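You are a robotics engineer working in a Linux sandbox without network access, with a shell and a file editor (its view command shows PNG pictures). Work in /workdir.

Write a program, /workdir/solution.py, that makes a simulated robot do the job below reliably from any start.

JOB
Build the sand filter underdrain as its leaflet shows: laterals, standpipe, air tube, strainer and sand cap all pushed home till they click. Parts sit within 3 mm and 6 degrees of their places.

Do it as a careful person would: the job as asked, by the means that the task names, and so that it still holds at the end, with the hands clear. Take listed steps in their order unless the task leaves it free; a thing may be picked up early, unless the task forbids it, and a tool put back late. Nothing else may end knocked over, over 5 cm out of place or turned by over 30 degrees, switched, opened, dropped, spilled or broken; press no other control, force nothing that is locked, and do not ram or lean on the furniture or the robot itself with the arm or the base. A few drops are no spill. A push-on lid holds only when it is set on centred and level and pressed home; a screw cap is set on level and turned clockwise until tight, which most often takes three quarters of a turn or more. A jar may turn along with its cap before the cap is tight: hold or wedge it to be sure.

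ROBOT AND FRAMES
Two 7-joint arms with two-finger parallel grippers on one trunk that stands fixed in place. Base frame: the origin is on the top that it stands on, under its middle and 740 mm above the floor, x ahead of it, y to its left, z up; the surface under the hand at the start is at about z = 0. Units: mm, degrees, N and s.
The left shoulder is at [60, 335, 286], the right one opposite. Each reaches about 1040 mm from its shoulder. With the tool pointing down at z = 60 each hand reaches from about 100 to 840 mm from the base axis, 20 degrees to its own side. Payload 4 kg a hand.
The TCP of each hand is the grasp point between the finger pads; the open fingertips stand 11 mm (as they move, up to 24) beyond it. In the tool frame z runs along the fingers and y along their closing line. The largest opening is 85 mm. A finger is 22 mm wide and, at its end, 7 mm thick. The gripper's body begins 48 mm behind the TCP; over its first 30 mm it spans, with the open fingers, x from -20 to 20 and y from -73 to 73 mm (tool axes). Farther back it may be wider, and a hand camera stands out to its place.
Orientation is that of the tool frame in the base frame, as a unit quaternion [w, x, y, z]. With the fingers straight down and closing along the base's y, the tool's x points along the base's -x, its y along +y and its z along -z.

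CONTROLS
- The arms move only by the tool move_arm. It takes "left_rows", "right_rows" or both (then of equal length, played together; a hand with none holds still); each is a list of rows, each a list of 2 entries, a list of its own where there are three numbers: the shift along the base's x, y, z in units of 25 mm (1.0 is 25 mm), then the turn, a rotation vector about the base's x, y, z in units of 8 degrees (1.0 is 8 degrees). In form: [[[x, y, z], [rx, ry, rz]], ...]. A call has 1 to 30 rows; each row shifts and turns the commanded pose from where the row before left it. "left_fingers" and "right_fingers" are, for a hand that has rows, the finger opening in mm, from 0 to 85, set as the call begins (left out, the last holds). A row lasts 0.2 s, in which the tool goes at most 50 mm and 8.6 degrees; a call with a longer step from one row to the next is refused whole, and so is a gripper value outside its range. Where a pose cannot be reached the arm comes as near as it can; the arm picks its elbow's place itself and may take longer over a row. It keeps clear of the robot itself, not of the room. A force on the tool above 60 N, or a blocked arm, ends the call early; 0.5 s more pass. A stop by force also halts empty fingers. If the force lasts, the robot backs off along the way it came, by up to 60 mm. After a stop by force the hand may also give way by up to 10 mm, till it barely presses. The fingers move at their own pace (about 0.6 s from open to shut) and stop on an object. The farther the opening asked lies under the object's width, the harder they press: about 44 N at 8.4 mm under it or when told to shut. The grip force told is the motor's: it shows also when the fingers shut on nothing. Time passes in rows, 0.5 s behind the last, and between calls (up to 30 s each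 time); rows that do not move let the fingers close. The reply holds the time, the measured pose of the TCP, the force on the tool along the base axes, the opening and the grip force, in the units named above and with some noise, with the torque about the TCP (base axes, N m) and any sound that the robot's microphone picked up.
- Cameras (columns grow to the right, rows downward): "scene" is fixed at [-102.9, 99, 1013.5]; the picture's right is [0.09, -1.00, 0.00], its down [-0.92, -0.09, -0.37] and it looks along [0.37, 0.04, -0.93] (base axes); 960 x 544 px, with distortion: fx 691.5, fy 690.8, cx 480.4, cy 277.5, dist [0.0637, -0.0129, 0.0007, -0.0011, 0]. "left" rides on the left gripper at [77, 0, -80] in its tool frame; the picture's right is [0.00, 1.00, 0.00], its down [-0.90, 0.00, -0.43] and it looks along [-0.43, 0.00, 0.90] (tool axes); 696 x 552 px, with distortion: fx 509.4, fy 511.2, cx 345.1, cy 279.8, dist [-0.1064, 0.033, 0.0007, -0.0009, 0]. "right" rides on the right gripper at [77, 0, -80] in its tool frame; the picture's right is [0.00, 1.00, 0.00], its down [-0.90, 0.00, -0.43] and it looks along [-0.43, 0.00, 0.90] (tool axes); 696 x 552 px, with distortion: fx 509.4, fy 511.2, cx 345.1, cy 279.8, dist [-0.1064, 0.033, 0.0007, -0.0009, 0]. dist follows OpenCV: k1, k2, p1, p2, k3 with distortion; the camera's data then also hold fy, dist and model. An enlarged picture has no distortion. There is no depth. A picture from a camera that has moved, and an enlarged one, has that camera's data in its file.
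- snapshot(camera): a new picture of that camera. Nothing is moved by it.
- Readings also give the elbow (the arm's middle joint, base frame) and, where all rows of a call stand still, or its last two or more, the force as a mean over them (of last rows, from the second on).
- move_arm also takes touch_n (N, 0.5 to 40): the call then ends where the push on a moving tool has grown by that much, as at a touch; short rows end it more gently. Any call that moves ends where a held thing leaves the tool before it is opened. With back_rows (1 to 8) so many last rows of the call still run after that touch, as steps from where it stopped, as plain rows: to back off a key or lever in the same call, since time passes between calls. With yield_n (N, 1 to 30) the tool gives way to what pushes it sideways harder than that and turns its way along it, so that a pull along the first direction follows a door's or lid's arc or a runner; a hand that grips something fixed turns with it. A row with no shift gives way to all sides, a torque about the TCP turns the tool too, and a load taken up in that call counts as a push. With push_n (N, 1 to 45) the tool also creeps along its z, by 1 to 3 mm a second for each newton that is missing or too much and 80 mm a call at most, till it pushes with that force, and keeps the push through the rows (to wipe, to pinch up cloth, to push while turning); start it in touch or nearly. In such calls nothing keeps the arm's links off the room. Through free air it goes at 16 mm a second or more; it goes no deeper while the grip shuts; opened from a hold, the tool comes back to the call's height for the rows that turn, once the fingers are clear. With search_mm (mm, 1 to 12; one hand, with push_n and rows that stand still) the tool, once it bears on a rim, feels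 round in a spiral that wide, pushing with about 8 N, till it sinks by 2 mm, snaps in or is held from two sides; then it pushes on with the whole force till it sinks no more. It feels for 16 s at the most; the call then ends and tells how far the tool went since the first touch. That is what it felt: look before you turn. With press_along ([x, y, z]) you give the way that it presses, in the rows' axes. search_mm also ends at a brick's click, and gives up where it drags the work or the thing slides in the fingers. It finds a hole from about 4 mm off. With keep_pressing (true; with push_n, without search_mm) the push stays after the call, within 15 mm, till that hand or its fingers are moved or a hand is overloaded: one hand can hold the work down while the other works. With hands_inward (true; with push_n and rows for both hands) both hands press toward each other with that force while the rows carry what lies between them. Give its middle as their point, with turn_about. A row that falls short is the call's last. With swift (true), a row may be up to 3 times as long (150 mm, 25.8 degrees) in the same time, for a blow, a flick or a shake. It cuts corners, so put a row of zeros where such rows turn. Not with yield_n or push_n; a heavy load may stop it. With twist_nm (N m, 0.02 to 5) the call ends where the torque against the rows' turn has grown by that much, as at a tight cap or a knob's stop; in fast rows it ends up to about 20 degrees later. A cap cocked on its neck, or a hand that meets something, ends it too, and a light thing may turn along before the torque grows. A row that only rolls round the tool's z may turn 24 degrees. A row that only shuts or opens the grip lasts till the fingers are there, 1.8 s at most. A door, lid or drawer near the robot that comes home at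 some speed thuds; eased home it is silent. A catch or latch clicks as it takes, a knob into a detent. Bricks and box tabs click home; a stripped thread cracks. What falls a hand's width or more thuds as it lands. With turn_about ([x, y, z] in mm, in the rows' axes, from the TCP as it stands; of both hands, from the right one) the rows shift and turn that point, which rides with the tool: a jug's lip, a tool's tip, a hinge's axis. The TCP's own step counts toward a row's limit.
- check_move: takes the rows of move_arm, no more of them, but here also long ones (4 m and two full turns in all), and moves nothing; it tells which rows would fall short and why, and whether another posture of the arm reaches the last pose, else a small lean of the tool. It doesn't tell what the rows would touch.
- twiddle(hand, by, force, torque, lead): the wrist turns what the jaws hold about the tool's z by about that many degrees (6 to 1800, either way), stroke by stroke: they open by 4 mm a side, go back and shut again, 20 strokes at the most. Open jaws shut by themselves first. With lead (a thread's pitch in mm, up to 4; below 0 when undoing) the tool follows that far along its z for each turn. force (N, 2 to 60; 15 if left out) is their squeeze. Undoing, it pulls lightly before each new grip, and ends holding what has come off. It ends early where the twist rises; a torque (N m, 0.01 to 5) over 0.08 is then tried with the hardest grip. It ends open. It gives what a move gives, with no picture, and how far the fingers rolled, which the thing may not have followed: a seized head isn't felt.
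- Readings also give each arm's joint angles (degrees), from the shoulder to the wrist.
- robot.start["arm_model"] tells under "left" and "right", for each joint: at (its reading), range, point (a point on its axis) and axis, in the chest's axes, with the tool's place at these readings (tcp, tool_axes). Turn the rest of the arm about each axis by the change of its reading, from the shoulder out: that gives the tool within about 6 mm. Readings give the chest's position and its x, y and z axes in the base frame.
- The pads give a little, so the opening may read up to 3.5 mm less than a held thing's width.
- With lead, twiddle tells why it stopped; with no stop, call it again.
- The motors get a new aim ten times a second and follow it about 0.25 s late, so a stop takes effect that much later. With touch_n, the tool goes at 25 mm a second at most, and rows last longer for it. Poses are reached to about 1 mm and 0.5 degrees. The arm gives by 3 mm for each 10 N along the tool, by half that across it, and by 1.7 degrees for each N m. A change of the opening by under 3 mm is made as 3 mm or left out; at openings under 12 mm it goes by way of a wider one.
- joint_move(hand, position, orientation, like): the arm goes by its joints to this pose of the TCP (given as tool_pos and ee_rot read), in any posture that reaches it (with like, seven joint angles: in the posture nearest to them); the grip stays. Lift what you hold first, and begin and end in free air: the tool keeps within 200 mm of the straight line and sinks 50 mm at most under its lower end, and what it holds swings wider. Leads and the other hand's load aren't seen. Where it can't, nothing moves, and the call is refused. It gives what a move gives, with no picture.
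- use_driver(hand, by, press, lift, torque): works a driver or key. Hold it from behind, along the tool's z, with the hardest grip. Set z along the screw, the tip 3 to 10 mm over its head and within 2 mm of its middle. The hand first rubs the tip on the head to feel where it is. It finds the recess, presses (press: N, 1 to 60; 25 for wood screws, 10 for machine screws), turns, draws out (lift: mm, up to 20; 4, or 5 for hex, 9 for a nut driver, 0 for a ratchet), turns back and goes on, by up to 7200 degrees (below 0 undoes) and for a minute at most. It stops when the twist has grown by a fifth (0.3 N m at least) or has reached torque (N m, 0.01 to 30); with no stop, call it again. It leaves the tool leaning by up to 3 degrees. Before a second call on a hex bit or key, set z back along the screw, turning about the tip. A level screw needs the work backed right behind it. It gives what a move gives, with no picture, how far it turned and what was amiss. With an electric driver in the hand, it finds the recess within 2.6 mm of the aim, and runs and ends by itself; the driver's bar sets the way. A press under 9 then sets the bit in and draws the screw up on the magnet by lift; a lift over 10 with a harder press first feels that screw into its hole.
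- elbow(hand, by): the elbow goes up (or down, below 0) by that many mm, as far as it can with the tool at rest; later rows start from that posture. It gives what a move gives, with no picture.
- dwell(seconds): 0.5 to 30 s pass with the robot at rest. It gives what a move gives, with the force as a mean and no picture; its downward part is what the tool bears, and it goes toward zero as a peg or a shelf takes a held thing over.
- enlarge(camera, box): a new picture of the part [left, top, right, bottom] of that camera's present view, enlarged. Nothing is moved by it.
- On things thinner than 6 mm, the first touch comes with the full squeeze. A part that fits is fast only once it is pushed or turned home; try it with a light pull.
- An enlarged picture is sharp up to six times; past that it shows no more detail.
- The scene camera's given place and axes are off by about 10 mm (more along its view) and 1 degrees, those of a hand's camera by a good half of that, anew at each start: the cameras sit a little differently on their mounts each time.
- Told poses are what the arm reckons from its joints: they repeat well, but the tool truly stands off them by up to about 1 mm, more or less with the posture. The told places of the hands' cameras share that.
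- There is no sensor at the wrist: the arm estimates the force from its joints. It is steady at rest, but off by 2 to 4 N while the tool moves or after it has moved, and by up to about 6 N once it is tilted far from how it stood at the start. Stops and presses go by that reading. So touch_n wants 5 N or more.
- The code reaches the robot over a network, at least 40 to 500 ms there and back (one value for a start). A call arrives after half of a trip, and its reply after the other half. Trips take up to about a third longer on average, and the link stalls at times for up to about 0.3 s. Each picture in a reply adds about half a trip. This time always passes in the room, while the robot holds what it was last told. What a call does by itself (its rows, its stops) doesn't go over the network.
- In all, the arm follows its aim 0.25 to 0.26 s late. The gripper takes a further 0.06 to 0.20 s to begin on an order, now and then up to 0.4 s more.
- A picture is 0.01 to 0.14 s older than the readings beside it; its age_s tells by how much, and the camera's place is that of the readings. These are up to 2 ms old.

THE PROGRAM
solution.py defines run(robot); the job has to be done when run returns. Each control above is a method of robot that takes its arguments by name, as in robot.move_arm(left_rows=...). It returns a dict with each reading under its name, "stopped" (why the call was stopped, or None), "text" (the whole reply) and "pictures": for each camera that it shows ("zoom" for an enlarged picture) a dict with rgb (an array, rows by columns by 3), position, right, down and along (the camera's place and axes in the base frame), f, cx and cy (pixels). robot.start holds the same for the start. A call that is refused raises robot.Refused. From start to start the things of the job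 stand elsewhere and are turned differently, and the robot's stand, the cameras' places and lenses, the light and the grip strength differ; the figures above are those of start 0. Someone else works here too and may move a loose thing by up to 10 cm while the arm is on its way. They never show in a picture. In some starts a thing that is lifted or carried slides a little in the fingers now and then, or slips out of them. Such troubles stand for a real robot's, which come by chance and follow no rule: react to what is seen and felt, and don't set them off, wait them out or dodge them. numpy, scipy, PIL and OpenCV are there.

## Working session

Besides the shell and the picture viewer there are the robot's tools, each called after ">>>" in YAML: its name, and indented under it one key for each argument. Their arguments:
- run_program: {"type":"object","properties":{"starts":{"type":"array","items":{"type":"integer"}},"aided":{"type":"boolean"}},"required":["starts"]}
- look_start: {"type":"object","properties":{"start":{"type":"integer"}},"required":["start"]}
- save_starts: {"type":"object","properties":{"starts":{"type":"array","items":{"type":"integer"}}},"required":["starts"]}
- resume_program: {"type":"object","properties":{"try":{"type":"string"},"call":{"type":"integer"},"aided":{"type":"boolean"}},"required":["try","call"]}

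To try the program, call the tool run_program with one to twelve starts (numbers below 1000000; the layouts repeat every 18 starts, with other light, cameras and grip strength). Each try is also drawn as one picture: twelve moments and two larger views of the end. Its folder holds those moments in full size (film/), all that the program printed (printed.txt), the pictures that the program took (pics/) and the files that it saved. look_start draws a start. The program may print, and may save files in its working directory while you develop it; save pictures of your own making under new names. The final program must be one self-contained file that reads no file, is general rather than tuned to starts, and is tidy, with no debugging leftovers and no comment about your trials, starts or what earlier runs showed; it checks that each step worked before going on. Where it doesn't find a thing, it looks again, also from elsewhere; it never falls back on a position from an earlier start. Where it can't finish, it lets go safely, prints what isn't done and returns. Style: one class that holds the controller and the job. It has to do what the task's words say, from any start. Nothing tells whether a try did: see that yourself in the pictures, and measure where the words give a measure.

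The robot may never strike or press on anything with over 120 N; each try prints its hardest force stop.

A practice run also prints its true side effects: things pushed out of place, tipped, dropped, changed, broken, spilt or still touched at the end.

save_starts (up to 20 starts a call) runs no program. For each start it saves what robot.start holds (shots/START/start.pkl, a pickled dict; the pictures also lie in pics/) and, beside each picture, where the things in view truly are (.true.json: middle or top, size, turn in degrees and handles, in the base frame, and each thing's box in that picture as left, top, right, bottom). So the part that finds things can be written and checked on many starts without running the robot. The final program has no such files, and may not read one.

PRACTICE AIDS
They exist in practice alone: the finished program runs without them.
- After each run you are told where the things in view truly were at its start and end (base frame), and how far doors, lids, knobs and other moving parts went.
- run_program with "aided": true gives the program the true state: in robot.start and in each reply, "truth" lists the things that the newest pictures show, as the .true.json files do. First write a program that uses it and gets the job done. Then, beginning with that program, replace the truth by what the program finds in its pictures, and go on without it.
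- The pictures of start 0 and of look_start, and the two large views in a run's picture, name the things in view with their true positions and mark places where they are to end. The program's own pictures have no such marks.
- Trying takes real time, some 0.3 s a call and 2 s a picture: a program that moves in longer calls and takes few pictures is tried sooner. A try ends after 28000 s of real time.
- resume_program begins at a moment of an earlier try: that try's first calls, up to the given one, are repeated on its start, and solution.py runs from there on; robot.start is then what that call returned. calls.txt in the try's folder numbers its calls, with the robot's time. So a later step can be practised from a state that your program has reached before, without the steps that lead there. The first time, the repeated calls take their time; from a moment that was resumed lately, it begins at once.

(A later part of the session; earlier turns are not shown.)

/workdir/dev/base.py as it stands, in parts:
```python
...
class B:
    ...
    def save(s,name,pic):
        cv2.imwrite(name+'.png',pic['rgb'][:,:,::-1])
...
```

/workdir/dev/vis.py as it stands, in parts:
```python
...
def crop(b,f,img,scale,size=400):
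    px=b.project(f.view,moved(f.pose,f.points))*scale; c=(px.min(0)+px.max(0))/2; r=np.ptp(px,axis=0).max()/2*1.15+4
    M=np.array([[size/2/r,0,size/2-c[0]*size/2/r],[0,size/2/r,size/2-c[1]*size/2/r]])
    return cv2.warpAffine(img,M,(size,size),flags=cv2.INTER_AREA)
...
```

```bash
cd /workdir; cmp solution.py dev/final_v5.py && echo "v5 installed"; grep -c INJECT runs/037_*/log.txt; sed -n '/^1125/,/^1144/p' runs/037_start507/log.txt | cut -c1-200; echo; sed -n '/^ 739/,/^1060/p' runs/037_start503/log.txt | grep -vE "seat|track" | cut -c1-230
```

```text
v5 installed
runs/037_start500/log.txt:7
runs/037_start502/log.txt:9
runs/037_start503/log.txt:6
runs/037_start507/log.txt:6
runs/037_start511/log.txt:5
runs/037_start516/log.txt:6
1125 1846.0 INJECT drop air tube [528.4  40.7 244. ]
1126 1847.3   HEARD thud, thud
1128 1850.4 TROUBLE injected
1128 1850.4 recover
1131 1854.1 ==== next_move
1138 1866.3   track 0.94 0.61 0.80 0.78 0.93 0.94 hub [322.2  66.2   9. ] lost ['air tube']
1139 1866.3   settle air tube 0.81 0.54 [511.9 -39.6   4.8] [-0.  1.  0.] err [-7.4  1.4  0.9] tilt 90.0/90
1139 1866.3 fit_part air tube
1139 1866.3 relocate air tube
1139 1866.3 park air tube
1139 1866.3 shove air tube
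1139 1866.3 TROUBLE the air tube cannot be reached
1139 1866.3 recover
1141 1872.3 ==== next_move
1144 1874.5   track 0.94 0.62 0.94 0.80 0.78 0.93 0.94 hub [322.3  66.2   9. ] lost []

 739 1104.4 INJECT drop air tube [304.1 181.  336.8]
 740 1105.7   HEARD thud
 742 1108.6 TROUBLE injected
 742 1108.6 recover
 745 1112.3 ==== next_move
 751 1123.5   settle air tube 0.82 0.91 [515.  -58.8  27.2] [-0.5  0.9 -0. ] err [-1.4  4.4 -7. ] tilt 90.1/104
 751 1123.5 fit_part air tube
 751 1123.5 grasp air tube right cost 82 lean 45 q[ 16  52   0  85 -49  66 134]
 760 1143.1   settle air tube 0.77 0.66 [391.7 138.9  27.5] [ 0.6 -0.8 -0. ] err [-2.5  5.  -6.9] tilt 90.2/104
 766 1151.8   lifted w 7.5
 771 1164.0 insert right [-36.   0.  46.]
 773 1165.2   grip [0.4, 0.36, 0.13, 0.4, 0.54, 0.18, 0.52, 0.38, 0.54, 0.39, 0.22, 0.48, 0.49, 0.54, 0.43] d [25.4  0.8 25.4 -0.1  0.   0.1] err [  6.4  -3.5 -40.6] tilt 0.1/13
 778 1169.9   grip [0.58, 0.47, 0.43, 0.4, 0.36, 0.47, 0.36, 0.31, 0.44, 0.37, 0.27] d [-1.7  1.6 -1.6 -0.3 -0.   0.3] err [  7.3  -3.5 -39.2] tilt 0.3/13
 794 1187.3   drive air tube v right silent end -5.7/2 str 56 : 18.5/0(0.4,1) 16.0/1(0.4,1) 13.7/1(0.7,0)
 797 1190.3   grip [0.47, 0.43, 0.56, 0.46, 0.57, 0.44, 0.55, 0.34, 0.27, 0.11, 0.16] d [-5.7 -1.1 -5.7  0.2  0.  -0.2] err [  6.4  -3.3 -31.3] tilt 0.5/14
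 813 1207.8   drive air tube v right silent end -5.1/2 str 54 : 18.4/1(0.5,1) 16.0/-1(0.9,2) 14.0/2(0.7,2)
 816 1210.8   grip [0.39, 0.27, 0.37, 0.59, 0.31, 0.48, 0.22, 0.47, 0.36, 0.47, 0.36, 0.14, 0.28] d [ 8.  -0.1  7.9  0.   0.  -0. ] err [  6.6  -3.3 -41.6] tilt 0.3/13
 832 1228.7   drive air tube v right silent end -5.4/-1 str 56 : 16.2/-1(0.2,2) 13.9/1(0.4,1)
 835 1231.7   grip [0.48, 0.5, 0.5, 0.52, 0.41, 0.62, 0.41, 0.18, 0.4, 0.2, 0.4] d [ 5.  -0.8  5.   0.1  0.  -0.1] err [  5.7  -4.4 -48.9] tilt 0.7/14
 852 1250.3   drive air tube v right silent end -7.5/5 str 57 : 16.7/4(0.8,2) 14.0/1(0.5,2) 11.8/4(0.3,2) 9.4/3(0.4,1) 7.0/5(0.4,1) 4.5/4(0.7,2) 1.7/5(0.7,1) -0.7/5(0.4,1) -2.7/5(0.3,1) -5.0/5(0.2,1) -7.5/5(0.2,2) -7.4/5(0.2,2)
 855 1253.5   grip [0.55, 0.45, 0.56, 0.59, 0.4, 0.4, 0.36, 0.22, 0.16] d [-2.7 -1.1 -2.6  0.1 -0.  -0.1] err [  5.9  -4.5 -45.3] tilt 0.6/14
 871 1270.8   drive air tube v right silent end -5.4/2 str 56 : 16.9/2(0.3,2) 14.2/1(0.3,2)
 874 1273.8   grip [0.58, 0.44, 0.58, 0.33, 0.48, 0.57, 0.57, 0.5, 0.48, 0.31] d [-2.3  0.9 -2.3 -0.1 -0.   0.1] err [  6.7  -4.1 -41.9] tilt 0.0/13
 890 1291.1   drive air tube v right silent end -5.1/1 str 56 : 16.6/0(0.3,4) 14.2/0(1.2,3)
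 893 1294.2   grip [0.55, 0.52, 0.49, 0.46, 0.59, 0.44, 0.38, 0.39, 0.17, 0.15, 0.14] d [ 0.7  0.7  0.6 -0.1  0.   0.1] err [  6.6  -4.3 -43.2] tilt 0.3/13
 909 1311.7   drive air tube v right silent end -5.6/-0 str 56 : 16.7/3(0.7,1) 13.9/-1(0.9,1)
 912 1314.7   grip [0.57, 0.55, 0.57, 0.54, 0.39, 0.41, 0.21, 0.17, 0.38, 0.32] d [ 3.7  0.1  3.6  0.   0.  -0. ] err [  5.6  -3.8 -47.9] tilt 0.7/14
 928 1332.1   drive air tube v right silent end -5.0/2 str 57 : 16.9/1(0.2,1) 14.5/2(0.3,1)
 931 1335.2   grip [0.55, 0.41, 0.54, 0.6, 0.38, 0.39, 0.38, 0.21, 0.18] d [-2.5 -0.9 -2.4  0.1 -0.  -0.1] err [  6.1  -5.1 -44.6] tilt 0.5/13
 947 1352.8   drive air tube v right silent end -5.6/1 str 56 : 16.1/1(1.0,1) 13.7/0(1.0,1)
 950 1355.8   grip [0.51, 0.39, 0.38, 0.46, 0.4, 0.4, 0.41, 0.19, 0.27, 0.12] d [-2.8  2.3 -2.8 -0.3 -0.   0.3] err [  6.9  -2.9 -40.2] tilt 0.4/14
 966 1373.6   drive air tube v right silent end -5.1/2 str 57 : 16.4/0(0.8,1) 13.7/-1(0.5,1)
 969 1376.6   grip [0.45, 0.44, 0.46, 0.45, 0.55, 0.41, 0.43, 0.46, 0.34, 0.39, 0.49] d [-6.6 -0.9 -6.7  0.1  0.  -0.1] err [  6.4  -3.5 -31.1] tilt 0.5/14
 985 1394.3   drive air tube v right silent end -6.0/0 str 55 : 18.4/0(0.2,1) 16.3/2(0.1,0) 13.7/1(0.4,0)
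 986 1396.2 TROUBLE the air tube does not go in
 986 1396.2 recover
 989 1400.3 put_down right .. ..
 995 1410.8   grip [0.3, 0.39, 0.3, 0.15, 0.31, 0.12, 0.07, 0.1, 0.15, 0.06, 0.34, 0.47] d [0. 0. 0. 0. 0. 0.] err [-31.   -0.   -7.5] tilt 89.9/103
 996 1413.9   STOP move_arm stopped in row 10 (right hand): the force on the tool changed by as much as was asked at [ 230.3 -151.5   42.8]
 998 1416.8 ==== next_move
1005 1434.0 fit_part air tube
1005 1434.0 grasp air tube left cost 88 lean 45 q[ 49  61   0  63 -33  89 141]
1018 1457.6   settle air tube 0.68 0.72 [ 103.  -152.7   22.6] [ 1.  0. -0.] err [-30.1  -0.5   4.7] tilt 92.4/90
1024 1466.4   lifted w 7.5
1028 1475.2 insert left [-36.   0.  46.]
1030 1476.4   grip [0.55, 0.52, 0.57, 0.42, 0.4, 0.46, 0.43, 0.43, 0.44, 0.41, 0.35, 0.51, 0.73, 0.54, 0.73] d [-24.5   1.3 -24.7  -0.1  -0.    0.1] err [-3.3 -1.9  4.1] tilt 0.3/3
1035 1483.8   grip [0.75, 0.74, 0.59, 0.47, 0.62, 0.45, 0.6, 0.24, 0.6] d [ 0.3  0.   0.4 -0.  -0.   0. ] err [-3.  -1.9  3.9] tilt 0.4/2
1042 1491.8   drive air tube v left silent end 20.9/10 str 47 : 20.9/4(0.4,1) 20.9/10(0.2,1) 20.9/0(0.5,1)
1045 1493.8   grip [0.93] d [ 0.4  0.1  0.4 -0.  -0.   0. ] err [ 7.4  4.7 -2.8] tilt 0.5/2
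1062 1512.5   drive air tube v left CLICK end -2.5/17 str 47 : 16.0/1(0.4,1) 13.6/1(0.8,1) 12.8/5(1.4,2) 9.0/2(0.6,1) 1.9/8(0.2,1) 0.3/7(0.2,1) -1.6/12(0.2,0) -2.6/17(0.6,2) -2.5/3(0.8,2)
1064 1515.5 ==== next_move
1069 1523.5 fit_part brace
1069 1523.5 grasp brace right cost 89 lean 50 q[ 46  57   0  70 -37  76 131]
1082 1547.4   settle brace 0.86 1.00 [241.  188.8   8.7] [ 0. -0.  1.] err [ 1.5 -0.2 -0.3] tilt 0.1/0
1088 1557.2   lifted w 39.1
1089 1558.7 INJECT drop brace [218.8 192.4 192.2]
1090 1560.0   HEARD thud
1092 1562.9 TROUBLE injected
1092 1562.9 recover
1095 1566.4 ==== next_move
1102 1581.2   settle brace 0.87 0.55 [213.3 196.1   8.7] [0. 0. 1.] err [-0.2 -0.6 -0.3] tilt 0.1/0
1102 1581.2 fit_part brace
1102 1581.2 grasp brace right cost 94 lean 50 q[ 49  57   0  70 -37  76 132]
1110 1598.9   settle brace 0.86 1.00 [214.6 197.2   8.3] [ 0. -0.  1.] err [ 1.2  0.4 -0.6] tilt 0.2/0
1116 1608.5   lifted w 39.1
1119 1613.5 insert right [  0.   0. 200.]
1121 1614.7   grip [0.82] d [ 1.2  0.7  0.5  0.1 -0.1 -0.1] err [ 1.7 -0.8 -0.2] tilt 0.1/0
1126 1620.7   grip [0.85] d [ 0.2 -0.1 -0.1  0.1  0.1 -0. ] err [ 1.2 -0.5 -0.3] tilt 0.2/0
1164 1661.2   drive brace v right silent end 0.0/11 str 60 : 86.6/2(0.9,2) 85.5/1(0.2,1) 84.6/1(0.2,1) 0.1/5(0.5,1) 0.0/9(0.5,1) -0.1/11(0.1,1) 2.0/0(0.2,1)
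1166 1664.0 ==== next_move
1173 1680.9 fit_part basket
1173 1680.9 grasp basket left cost 64 lean 50 q[ 26  51   0  81 -45  65 -52]
1186 1701.6   settle basket 0.91 1.00 [ 410.4 -120.2    9.1] [0. 0. 1.] err [-0.5  0.8  0.1] tilt 0.1/0
1192 1710.8   lifted w 50.7
1193 1712.4 INJECT drop basket [441.4 -59.4 191. ]
1194 1713.7   HEARD thud
1196 1716.4 TROUBLE injected
1196 1716.4 recover
1199 1719.7 ==== next_move
1206 1727.1   settle basket 0.88 0.97 [360.9 -94.6  58.9] [-0. -0. -1.] err [-1.1 -0.6 -0.1] tilt 179.9/180
1206 1727.1 fit_part basket
1206 1727.1 relocate basket
1206 1727.1 park basket
1206 1727.1 grasp basket right cost 59 lean -45 q[ 13  54   0  82 -26  83 -25]
1217 1754.9   settle basket 0.90 1.00 [363.3 -95.   59.1] [-0.  0. -1.] err [ 1.2 -0.9  0.1] tilt 179.8/180
1223 1764.5   lifted w 52.4
1223 1764.5 put_down right .. ..
1229 1777.7   grip [0.94] d [-0.8  0.6  0.7 -0.  -0.   0. ] err [ 0.3 -0.4 -0. ] tilt 90.2/90
1233 1784.5 ==== next_move
1241 1802.6 fit_part basket
1241 1802.6 grasp basket right cost 79 lean 40 q[  53   55    0   72   23   87 -151]
1248 1812.2   settle basket 0.89 1.00 [ 417.4 -134.5   34.7] [-0.  1.  0.] err [ 0.2 -0.5  0.7] tilt 90.0/90
1254 1820.9   lifted w 52.7
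1257 1827.9 insert right [  0.   0. 212.]
1259 1829.0   grip [0.93] d [ 0.6 -0.4 -0.7  0.1 -0.  -0.1] err [ 1.7 -0.3 -0.3] tilt 0.4/0
1264 1834.9   grip [0.92] d [-0.3 -0.   0.3  0.  -0.1 -0. ] err [ 1.4 -1.   0.1] tilt 0.2/0
1295 1868.2   drive basket v right silent end 0.4/9 str 47 : 76.5/2(0.1,1) 75.2/1(0.2,2) 72.8/0(0.3,1) 0.4/5(0.6,1) 0.4/9(0.4,0) 1.0/-0(1.2,1)
1297 1871.0 ==== next_move
1303 1879.9 fit_part strainer
1303 1879.9 grasp strainer left cost 94 lean 45 q[ 46  68   0  47 -24 103 148]
1317 1903.3   settle strainer 0.91 1.00 [243.4 -97.9  17.6] [ 1.  -0.2  0. ] err [-0.9  0.3  0.7] tilt 89.7/90
1323 1911.8   lifted w 15.6
1324 1913.1 INJECT drop strainer [263.3 -89.4 107.8]
1327 1917.3 TROUBLE injected
1327 1917.3 recover
1330 1920.9 ==== next_move
1337 1935.7   settle strainer 0.87 1.00 [240.2 -73.3  17.1] [ 1.  -0.2  0. ] err [-1.2 -0.1  0.1] tilt 89.9/90
1337 1935.7 fit_part strainer
1337 1935.7 grasp strainer left cost 91 lean 45 q[ 45  66   0  53 -23 100 151]
1345 1953.3   settle strainer 0.91 1.00 [240.8 -72.7  17.5] [ 1.  -0.2  0. ] err [-0.5  0.5  0.6] tilt 89.8/90
1351 1962.1   lifted w 15.6
1354 1969.8 insert left [-36.   0. 267.]
1356 1971.0   grip [0.95] d [-0.7  0.4 -0.5  0.  -0.5 -0. ] err [-1.1 -0.4 -0.1] tilt 0.3/0
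1361 1976.8   grip [0.95] d [ 0.4  0.1 -0.2  0.1  0.  -0.1] err [-0.9 -0.1  0.2] tilt 0.3/1
1374 1990.9   drive strainer v left CLICK end 0.8/12 str 55 : 13.1/1(0.9,2) 11.4/1(0.8,1) 9.2/1(0.5,1) 2.0/7(0.6,0) 0.9/12(0.3,2) 1.0/3(0.4,2)
1376 1993.6 ==== next_move
1380 2001.4 fit_part cap
1380 2001.4 grasp cap left cost 71 lean 55 q[ 67  41   0  90 -10  63 -49]
1387 2010.2   settle cap 0.85 1.00 [168.4 -87.4   6.7] [-0.3 -0.   0.9] err [-0.6 -0.4  0.2] tilt 19.1/19
1393 2019.0   lifted w 40.1
1394 2020.6 INJECT drop cap [252.6 -69.3 196.6]
1395 2021.8   HEARD thud
1397 2024.7 TROUBLE injected
1397 2024.7 recover
1400 2028.3 ==== next_move
1405 2033.3   settle cap 0.94 1.00 [255.9 -64.8   8.7] [ 0. -0.  1.] err [-2.1  0.2 -0.3] tilt 0.1/0
1405 2033.3 fit_part cap
1405 2033.3 grasp cap left cost 68 lean 70 q[ 53  44   0  85 -13  68 -31]
1412 2042.5   settle cap 0.87 1.00 [256.7 -64.6   8.9] [ 0. -0.  1.] err [-1.3  0.3 -0.1] tilt 0.1/0
1418 2051.0   lifted w 39.4
1420 2055.7 insert left [  0.   0. 271.]
1422 2056.8   grip [0.94] d [ 0.2 -0.4 -0.5 -0.   0.1  0. ] err [-1.1 -0.2  0.7] tilt 0.3/0
1427 2062.7   grip [0.94] d [ 0.2 -0.1 -0.3  0.1  0.  -0. ] err [-1.1  0.1  0.7] tilt 0.4/0
1443 2079.9   drive cap v left CLICK end 0.4/13 str 112 : 15.7/1(0.6,2) 12.9/1(0.3,3) 1.6/4(0.3,3) 1.5/8(0.5,3) 1.4/12(0.3,2) 0.4/13(0.5,1) 0.4/-2(0.6,2)
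1449 2089.7 END cpu 98 undone []
```

```bash
cd /workdir; ls runs/037_start507/film runs/037_start507/dbg | grep -E "^11[0-9]|png"; python3 - <<'E'
from PIL import Image
im=Image.open('/workdir/runs/037_start507/film.png'); print(im.size); im.crop((0,600,1280,1000)).save('/tmp/end507.png')
E
```

```text
1108_track.jpg
1118_settle_airtube.jpg
1138_track.jpg
1139_settle_airtube.jpg
1144_track.jpg
1149_track.jpg
1154_track.jpg
1159_track.jpg
00_0s.png
01_53s.png
02_100s.png
03_191s.png
04_302s.png
05_463s.png
06_669s.png
07_826s.png
08_1018s.png
09_1321s.png
10_1628s.png
11_1913s.png
(1280, 1000)
```

View /tmp/end507.png

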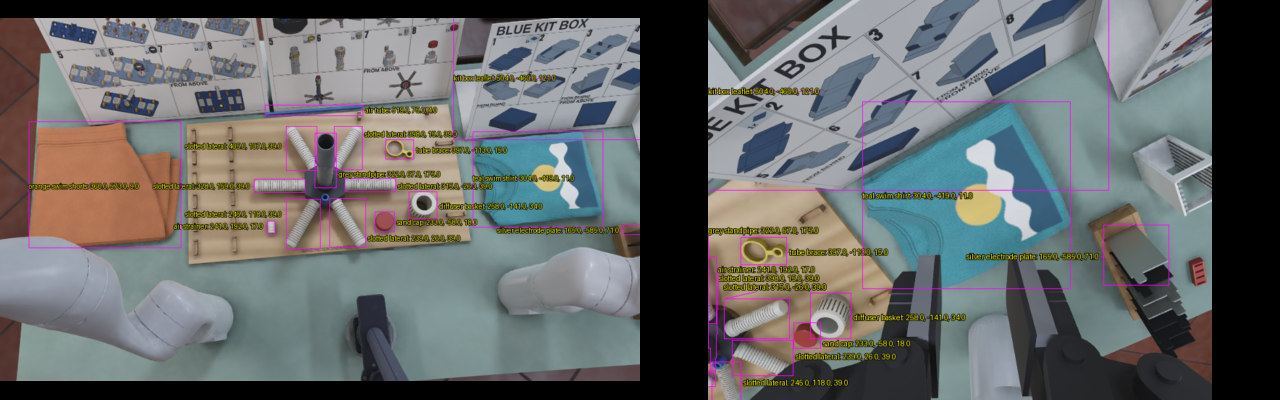

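```bash
cd /workdir; cp -r src src_v6; wc -l src/*; cat src/00_head.py src/10_models.py
```

```text
  109 src/00_head.py
  231 src/10_models.py
   21 src/20_class.py
  333 src/30_arm.py
  217 src/40_sight.py
  264 src/45_find.py
  248 src/50_plan.py
  403 src/60_job.py
 1826 total
"""Builds the sand filter underdrain in the order of its leaflet.

The parts are found with the hand cameras, by colour and by fitting their outlines to the
pictures. Grips and arm paths are chosen against a model of the table. Each part is measured
in the hand over its seat, slid in gently and then pushed till it clicks.
Lengths are in mm, angles in degrees, forces in N; a pose is a 4 x 4 matrix.
"""
from contextlib import suppress
from itertools import product
from types import SimpleNamespace as Record

import cv2
import numpy as np
from numpy.linalg import inv, norm
from scipy.ndimage import gaussian_filter1d
from scipy.optimize import least_squares
from scipy.sparse.csgraph import dijkstra
from scipy.spatial.distance import cdist
from scipy.spatial.transform import Rotation

X, Y, Z = np.eye(3)
OTHER = {"left": "right", "right": "left"}


def turn(axis, degrees):
    return Rotation.from_rotvec(np.multiply.outer(np.radians(degrees), axis)).as_matrix()


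def frame(position=(0, 0, 0), rotation=np.eye(3)):
    position, rotation = np.asarray(position, float), np.asarray(rotation, float)
    pose = np.zeros(np.broadcast_shapes(position.shape[:-1], rotation.shape[:-2]) + (4, 4))
    pose[..., :3, :3], pose[..., :3, 3], pose[..., 3, 3] = rotation, position, 1
    return pose


def spin(axis, degrees):
    return frame(rotation=turn(axis, degrees))


def moved(pose, points):
    return points @ pose[..., :3, :3].swapaxes(-1, -2) + pose[..., None, :3, 3]


def unit(vectors):
    return vectors / np.maximum(norm(vectors, axis=-1, keepdims=True), 1e-9)


def screw(step):
    """The pose for a step of three shifts and a rotation vector."""
    return frame(step[..., :3], Rotation.from_rotvec(step[..., 3:], degrees=True).as_matrix())


def between(start, goal):
    """The shift and the rotation vector from one pose to another."""
    twist = Rotation.from_matrix(goal[:3, :3] @ start[:3, :3].T)
    return np.r_[(goal - start)[:3, 3], twist.as_rotvec(degrees=True)]


def block(xs, ys, zs, pose=np.eye(4)):
    """A solid is its pose and (half sizes in x, y and z, corner radius, bore radius)."""
    spans = np.array([xs, ys, zs], float)
    return pose @ frame(spans.mean(1)), (*np.ptp(spans, axis=1) / 2, 0, 0)


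def barrel(radius, low, high, bore=0, pose=np.eye(4)):
    return pose @ frame((0, 0, (low + high) / 2)), (radius, radius, (high - low) / 2, radius, bore)


def distance(solids, points, limit):
    """Signed distance from each point to the nearest solid, up to a limit."""
    flat = points.reshape(-1, 3)
    best = np.broadcast_to(limit, points.shape[:-1]).astype(float).ravel()
    columns = flat.T.copy()
    for pose, (a, b, h, corner, bore) in solids:
        extent = np.abs(pose[:3, :3]) @ (a, b, h)
        near = np.flatnonzero(np.abs(columns[2] - pose[2, 3]) < extent[2] + best.clip(0))
        for k in (1, 0):
            near = near[np.abs(columns[k, near] - pose[k, 3]) < extent[k] + best[near].clip(0)]
        if len(near):
            x, y, z = np.abs((flat[near] - pose[:3, 3]) @ pose[:3, :3]).T
            u, v = x - a + corner, y - b + corner
            side = np.hypot(u.clip(0), v.clip(0)) + np.maximum(u, v).clip(None, 0) - corner
            if bore:
                side = np.maximum(side, bore - np.hypot(x, y))
            end = z - h
            gap = np.hypot(side.clip(0), end.clip(0)) + np.maximum(side, end).clip(None, 0)
            best[near] = np.minimum(best[near], gap)
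    return best.reshape(points.shape[:-1])


def finger_reach(width):
    """How far the fingertips stand beyond the TCP at this opening."""
    return min(24.0, np.sqrt(57.15 ** 2 - (width / 2 - 4.9) ** 2) - 32)


def hand_balls(width, play=0):
    """The gripper as rows of (x, y, z, radius), from that opening to one wider by play."""
    tip, y = finger_reach(width), (width + play) / 2
    finger = [(x, y + 3.5, tip - z, 4) for x in (-8, 0, 8) for z in (3.2, 11, 20, 30)]
    finger += [(x, y + 9, tip - z, 5) for x in (-4, 4) for z in (11, 22, 33)]
    finger += [(x, y + out, tip - 49, 11) for x in (-8, 8) for out in (5, 19)]
    finger += [(0, (y + 80) / 2, -58, 14), (0, 54, -80, 17)]
    finger += [(x, 11, -60, 13) for x in (-9, 9)] + [(0, 22, -84, 25)]
    body = [(0, 0, z, 46) for z in (-125, -160, -195)]
    body += [(-42, 0, -102, 28), (82, 0, -101, 25), (52, 0, -116, 22)]
    body += [(58, side, -155, 31) for side in (-26, 26)]
    return np.array(finger + [(x, -y, z, r) for x, y, z, r in finger] + body, float)


WRIST_TORQUE = 8800     # N mm that a wrist joint may be loaded with
UPPER_ARM_BALLS = 8
BATCH = 120             # paths that are examined at once
ARMS_APART = 15         # extra room between the two arms
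FREE_AIR = (25, 15)     # room kept on the way from one place to another: as a rule, and at least
# Road maps to try: how widely their postures scatter, and how many past strides they include.
ROAD_MAPS = [(15, 1), (35, 1), (15, 14), (70, 1), (10, 8), (25, 20), (50, 1)]
STRIDE = np.array([25, 25, 30, 30, 35, 30, 60])
REST = {"left": (380, 640, 400), "right": (440, -480, 400)}
FINGER_PLAY = (14, 7)   # how much wider than a part the fingers open: as a rule, and at least
HOVER = 8               # gap before a seat at which a part is lined up
HARDEST_PUSH, HOLDING_PUSH = 50, 38
JAM = 9                 # a push that a part does not need while it slides freely
GIVE = 0.3              # mm that the arm yields to a push of 1 N
OVERRUN = 5             # how far past home a push may go
CATCH_ZONE = 6          # this near home, what resists is the catch
# Where to try a part at its seat, time after time: shifts across the seat and a turn about it.
NUDGES = [(0, 0, 0), (1.8, 0, 0), (-1.8, 0, 0), (0, 0, 3), (0, 0, -3), (3.6, 0, 0), (-3.6, 0, 0),
          (0, 1.8, 0), (0, -1.8, 0), (0, 0, 6), (0, 0, -6)]
SHOVES = np.concatenate([turn(Z, np.arange(0, 360, 15)) @ (length * X) for length in (25, 45, 70)])
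RIM_WIDTH = 32          # opening at which the fingertips stand on the hub's ring
TUBE_OFFSET = 36        # from the standpipe's axis to the air tube's
BOARD_TOP = 9
BOARD_HALF = np.array([165, 310])
FAINT_EDGE = 0.014      # relative change of brightness per step at an edge that barely shows
AT_TUBE = frame((-TUBE_OFFSET, 0, 0))
BRANCHES = range(30, 390, 60)

MIDDLE = (310, 85, BOARD_TOP)    # about where work lies in front of the robot
SLANTS = np.array([(a, b) for a in (0, -10, 10, -20, 20) for b in (0, -10, 10, -20, 20)])
# Views of the table as (target, slant, distance), and of the hub as (heading, slant, offset).
VIEWPOINTS = [((270, 85, 0), (0, 0), 560), ((230, 260, 0), (0, 0), 520),
              ((230, -120, 0), (0, 0), 520), ((400, 85, 0), (0, 10), 480),
              ((120, 85, 0), (0, 20), 480), ((250, 480, 0), (0, 0), 520),
              ((250, -330, 0), (0, 0), 520)]
HUB_VIEWS = [(70, (-20, 0), (40, -30, 0)), (0, (0, 30), (0, 40, 0)), (-70, (20, 0), (-20, -40, 0))]
CELL = 2                # grid of the chart, on which colours are searched for
CHART = np.moveaxis(np.mgrid[-60:620:CELL, -420:620:CELL, 25:26], 0, -1)[:, :, 0].astype(float)
CORNERS = np.array([(x, y, z) for x in (-1, 1) for y in (-1, 1) for z in (-1, 1)])
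WHITE = [(-0.2, -0.06), (0.09, 0.25), (-0.25, 2)]

# The table and the robot's own stand, in the base frame.
STAND = [
    block((-900, 1500), (-1500, 1500), (-200, 0)),
    barrel(52, 0, 55), barrel(28, 50, 120), block((-115, 80), (-30, 30), (92, 120)),
    barrel(24, 0, 235, pose=frame((5, 0, 113), turn(Y, -12.4))),
    barrel(28, 0, 700, pose=frame((-45, 0, 340), turn(Y, -4.8))),
    block((-700, -70), (-5, 5), (0, 1000)),    # keeps the arms from going round behind the mast
    *[barrel(58, 0, 300, pose=frame((60, y, 0))) for y in (-332, 332)],
]

# What stands round the board, in its frame: leaflets behind it, clothes and a rack beside it.
SURROUNDINGS = [
    block((0, 500), (-320, 550), (0, 320), frame((175, 0, -BOARD_TOP), turn(Y, 30))),
    block((0, 500), (-720, -322), (0, 295), frame((73, 0, -BOARD_TOP), turn(Y, 30))),
    block((0, 500), (-1100, -705), (0, 295), frame((-15, 0, -BOARD_TOP), turn(Y, 32))),
    block((-200, 80), (-640, -335), (-BOARD_TOP, 14)),
    block((-200, 180), (325, 720), (-BOARD_TOP, 14)),
    block((-450, -60), (-900, -600), (-BOARD_TOP, 250)),
]


def upright(pose):
    """The nearest pose that stands level at the height of the board."""
    return frame((*pose[:2, 3], BOARD_TOP), turn(Z, np.degrees(np.arctan2(*pose[1::-1, 0]))))


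def loop(corners):
    """The straight edges of a closed figure."""
    return list(zip(np.array(corners), np.roll(corners, -1, axis=0)))


def fingertips_down(width, leans):
    """The tool's poses, all round, in which the fingertips' lowest edge is at the origin."""
    rotations = np.array([turn(Z, yaw) @ turn(Y, 180 + lean)
                          for yaw in range(0, 360, 20) for lean in leans])
    low_edge = np.outer(np.sign(rotations[:, 2, 0].round(3)), 10 * X)
    return frame(rotation=rotations) @ frame(low_edge - finger_reach(width) * Z)


def hub_lines():
    corners = turn(Z, np.arange(0, 360, 60)) @ (50.6 * X)
    mouth = turn(X, np.arange(0, 360, 30)) @ (8.8 * Y) + (44, 0, 30)
    lines = loop(corners + 13 * Z) + loop(corners + 46.3 * Z)
    return lines + [edge for a in BRANCHES for edge in loop(mouth @ turn(Z, -a))]


def beside(leans, sinks, places, flip=0, penalty=0):
    """Grips from a part's side, as (penalty, pose of the fingertips); the first are the best.

    The hand leans back from the leading end. The pads' deepest corner lies at a place along
    the part, and sinks that far past its axis.
    """
    return [(penalty + 8 * i + 15 * j + 10 * k, frame((sink, 0, place), turn(Y, 90 + lean))
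             @ frame(np.copysign(11, lean) * X, turn(Z, flip)))
            for i, lean in enumerate(leans) for j, sink in enumerate(sinks)
            for k, place in enumerate(places)]


def astride(places, sinks, rolls=(0,), leans=range(0, 181, 15), shifts=(0, 7, -7)):
    """Grips across a part from any side, at places along it; the fingertips sink past its axis."""
    return [(20 + 25 * i + abs(shift) + abs(roll) / 2 + 2 * abs(place - places[0]), spin(Z, roll)
             @ frame(place * Z, turn(Y, lean)) @ frame((shift, 0, sink), turn(Z, flip)))
            for place in places for i, sink in enumerate(sinks) for shift in shifts
            for roll in rolls for lean in leans for flip in (0, 180)]


def crosswise(places, sinks):
    """Grips across a long part that lies on its side."""
    return astride(places, sinks, leans=range(30, 151, 15), shifts=(0,))


def behind(leans, low, rolls=(0,), flips=(0,), before=3):
    """Grips over a part's rear end; the pads' lowest corner is at that height, before the axis."""
    return [(8 * i + 5 * j + 10 * k, spin(Z, roll) @ frame((-11 if lean == 90 else -before, 0, low),
             turn(Y, 90 + lean)) @ frame(-11 * X, turn(Z, flip)))
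            for i, lean in enumerate(leans) for j, roll in enumerate(rolls)
            for k, flip in enumerate(flips)]


def describe(length, radius, colour, solids, turned=(), lines=(), stripes=(), rests=(0,),
             yaws=(0,), twins=(0,), raised=0, width=0, grips=(), turning_grips=(), seats=(),
             depth=0, catch=CATCH_ZONE, clicks=True, grooves=0, pushes=None, push_width=0):
    """A kind of part. Its origin is at the end that goes on first; z points to its other end.

    colour: ranges of log red/green, log blue/green and log green, against the board's wood.
    turned: round bodies as (place along x, corners of the section as radius and height).
    lines: straight edges. stripes: (radius, height) of the edges of marks round it.
    grooves: the width of dark lines on it that are to be overlooked.
    rests: the tilts in which it can rest. yaws: the turns in which to look for it, standing.
    twins: the turns in which it looks much the same.
    raised: how far above the table it may lie. width: what the fingers span.
    grips: those that it can be fitted with. turning_grips: others, to lay it over with.
    pushes: how the fingertips, open by push_width, can press on its rear end.
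    seats: its places in the hub's frame. depth: how far it slides from first touch to home.
    catch: this near home, what stops it in the fingers is the end of its seat and not a jam.
    """
    pushes = pushes or behind((90,), length)
    thin = radius < 6
    skin = np.array([offset * X + r * outward + z * Z for offset, section in turned
                     for a, b in loop(section)
                     for r, z in np.linspace(a, b, 2 + int(norm(b - a) / 6))
                     for outward in turn(Z, np.arange(0, 360, 15)) @ X])
    return Record(**locals(), members=None)


KINDS = {
    "board": describe(
        0, 350, [(-0.07, 0.12), (-0.16, 0.08), (-0.8, 2)], yaws=range(-30, 31, 3),
        raised=BOARD_TOP,
        lines=loop(np.array([(165, 310, 0), (-165, 310, 0), (-165, -310, 0), (165, -310, 0)])),
        solids=[block((-165, 165), (-310, 310), (-BOARD_TOP, 0)),
                barrel(47, 0, 10, 43, frame((-20, 0, 0))),
                *[block((-146, 150), (y - 6, y + 6), (0, 18)) for y in (207.5, 292)],
                *[block((x - 5, x + 5), (-307, -257), (0, 18)) for x in (-102, 62)],
                *[block((140, 158), (y - 4, y + 4), (0, 18)) for y in (-255, -97)]]),
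    "hub": describe(
        70, 51, [(-0.25, -0.07), (0.15, 0.4), (-2, -0.48)], yaws=range(-30, 30, 6),
        twins=range(0, 360, 60), lines=hub_lines(),
        turned=[(0, [(21.5, 46.3), (21.5, 70), (17.9, 70), (16.4, 68.5), (16.4, 46.3)]),
                (-TUBE_OFFSET, [(8, 46.3), (8, 62.2), (5.5, 62.2), (4.2, 60.9), (4.2, 46.3)])],
        solids=[*[block((-25.3, 25.3), (-43.8, 43.8), (13, 46.3), spin(Z, a))
                  for a in (0, 60, 120)],
                barrel(42, 0, 20), barrel(21.5, 40, 70, 16.4), barrel(8, 40, 62.2, 4.2, AT_TUBE)]),
    "lateral": describe(
        124, 14, WHITE, rests=[90], twins=[0, 180], raised=4, grooves=1,
        turned=[(0, [(0, 0), (6.7, 0), (8, 1.3), (8, 14), (14, 14), (14, 20), (12.5, 20),
                     (12.5, 120), (9.5, 124), (0, 124)])],
        solids=[barrel(8, 0, 124), barrel(14, 14, 20), barrel(12.5, 14, 121)],
        width=25, grips=(beside((45, 35, 55, 25), (14, 9), (60,))
                         + beside((12, 0, -15), (14, 9), (60,), penalty=110)),
        turning_grips=crosswise((68, 76, 60, 88, 48, 100, 36, 112), (9, 4)),
        pushes=behind((45, 55, 35, 22, 10), 124, flips=(0, 180), before=0),
        seats=[spin(Z, a) @ frame((30, 0, 30), turn(Y, 90)) for a in BRANCHES],
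        depth=14, catch=3.5),
    "standpipe": describe(
        240, 19.5, [(-0.24, -0.07), (0.19, 0.38), (-0.7, 0.15)],
        rests=[90], twins=[0, 180], raised=2.5,
        turned=[(0, [(13.5, 0), (14.8, 0), (16, 1.25), (16, 150), (19.5, 150), (19.5, 154),
                     (16, 154), (16, 238.75), (14.8, 240), (13.5, 240)])],
        solids=[barrel(16, 0, 240, 13.5), barrel(19.5, 150, 154)],
        width=32, grips=beside((45, 35, 25), (16, 11), (90,)),
        turning_grips=crosswise((120, 110, 130, 95, 175, 75, 195), (11, 5)),
        push_width=22, seats=[frame(46 * Z)], depth=24),
    "air tube": describe(
        232, 5, [(-2, -0.28), (0.42, 2), (-1, 1)], rests=[90], raised=13,
        turned=[(0, [(0, 0), (3, 0), (4, 1), (4, 231), (3, 232), (0, 232)])],
        solids=[barrel(4, 0, 232)],
        width=8, grips=beside((45, 35, 55, 25, 10), (9, 3), (90,)),
        turning_grips=crosswise((116, 104, 128, 88, 144, 70, 162), (3, 0)),
        seats=[AT_TUBE @ frame(46 * Z)], depth=16),
    "brace": describe(
        12, 20.5, [(-0.18, 0.2), (-2, -0.28), (-1.5, 1)], yaws=range(0, 360, 10),
        turned=[(0, [(17.75, 0), (20.5, 0), (20.5, 12), (17.75, 12), (16.55, 10.8), (16.55, 1.2)]),
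                (-TUBE_OFFSET, [(6.1, 0), (8.5, 0), (8.5, 12), (6.1, 12), (4.6, 10.5),
                                (4.6, 1.5)])],
        solids=[barrel(20.5, 0, 12, 16.55), barrel(8.5, 0, 12, 4.6, AT_TUBE),
                block((-30, -18), (-4, 4), (1, 11))],
        width=41, grips=behind((50,), 2, (180, 160, 200, 140, 220, 40, -40), (180, 0)),
        turning_grips=astride((6,), (4, 2), (0, 22, -22, 44, -44), range(135, 226, 15)),
        seats=[frame(200 * Z)], depth=86, catch=2.5, clicks=False),
    "basket": describe(
        50, 26.5, WHITE, rests=[0, 90, 180], twins=range(0, 360, 45),
        turned=[(0, [(18, 0), (21, 0), (21, 6), (26.5, 16), (26.5, 48.2), (25.5, 50), (16.65, 50),
                     (16.65, 1.4)])],
        solids=[barrel(21, 0, 50, 16.65), barrel(26.5, 13, 50, 16.65)],
        width=53, grips=behind((90, 70), 26) + beside((50, 40, 60), (16,), (35,)),
        turning_grips=astride((32,), (14, 8, 3)),
        seats=[frame(212 * Z)], depth=74, catch=2.5, clicks=False),
    "strainer": describe(
        26, 8, WHITE, rests=[90, 0, 180], twins=[0, 180],
        stripes=[(8, z + edge) for z in (12.5, 15.5, 18.5, 21.5) for edge in (-0.25, 0.25)],
        turned=[(0, [(4.2, 12), (4.2, 1.2), (5.6, 0), (8, 0), (8, 24.5), (6.4, 26), (0, 26),
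                     (0, 12)])],
        solids=[barrel(8, 0, 26, 4.2), barrel(8, 12, 26)],
        width=16, grips=beside((45, 55, 35), (6,), (17,)) + behind((90,), 12),
        turning_grips=astride((13,), (6, 3)),
        seats=[AT_TUBE @ frame(267 * Z)], depth=11),
    "cap": describe(
        18, 20, [(0.24, 2), (0.04, 2), (-2, 1)], rests=[0, 90, 180], twins=[0, 180],
        turned=[(0, [(16.3, 14), (16.3, 1.3), (17.6, 0), (20, 0), (20, 16.5), (18.5, 18), (0, 18),
                     (0, 14)])],
        solids=[barrel(20, 0, 18, 16.3), barrel(20, 14, 18)],
        width=40, grips=behind((90, 70), 3) + beside((55,), (10,), (11,)),
        turning_grips=astride((9,), (7, 4, 2)),
        seats=[frame(271 * Z)], depth=15),
}

Trouble = RuntimeError
```

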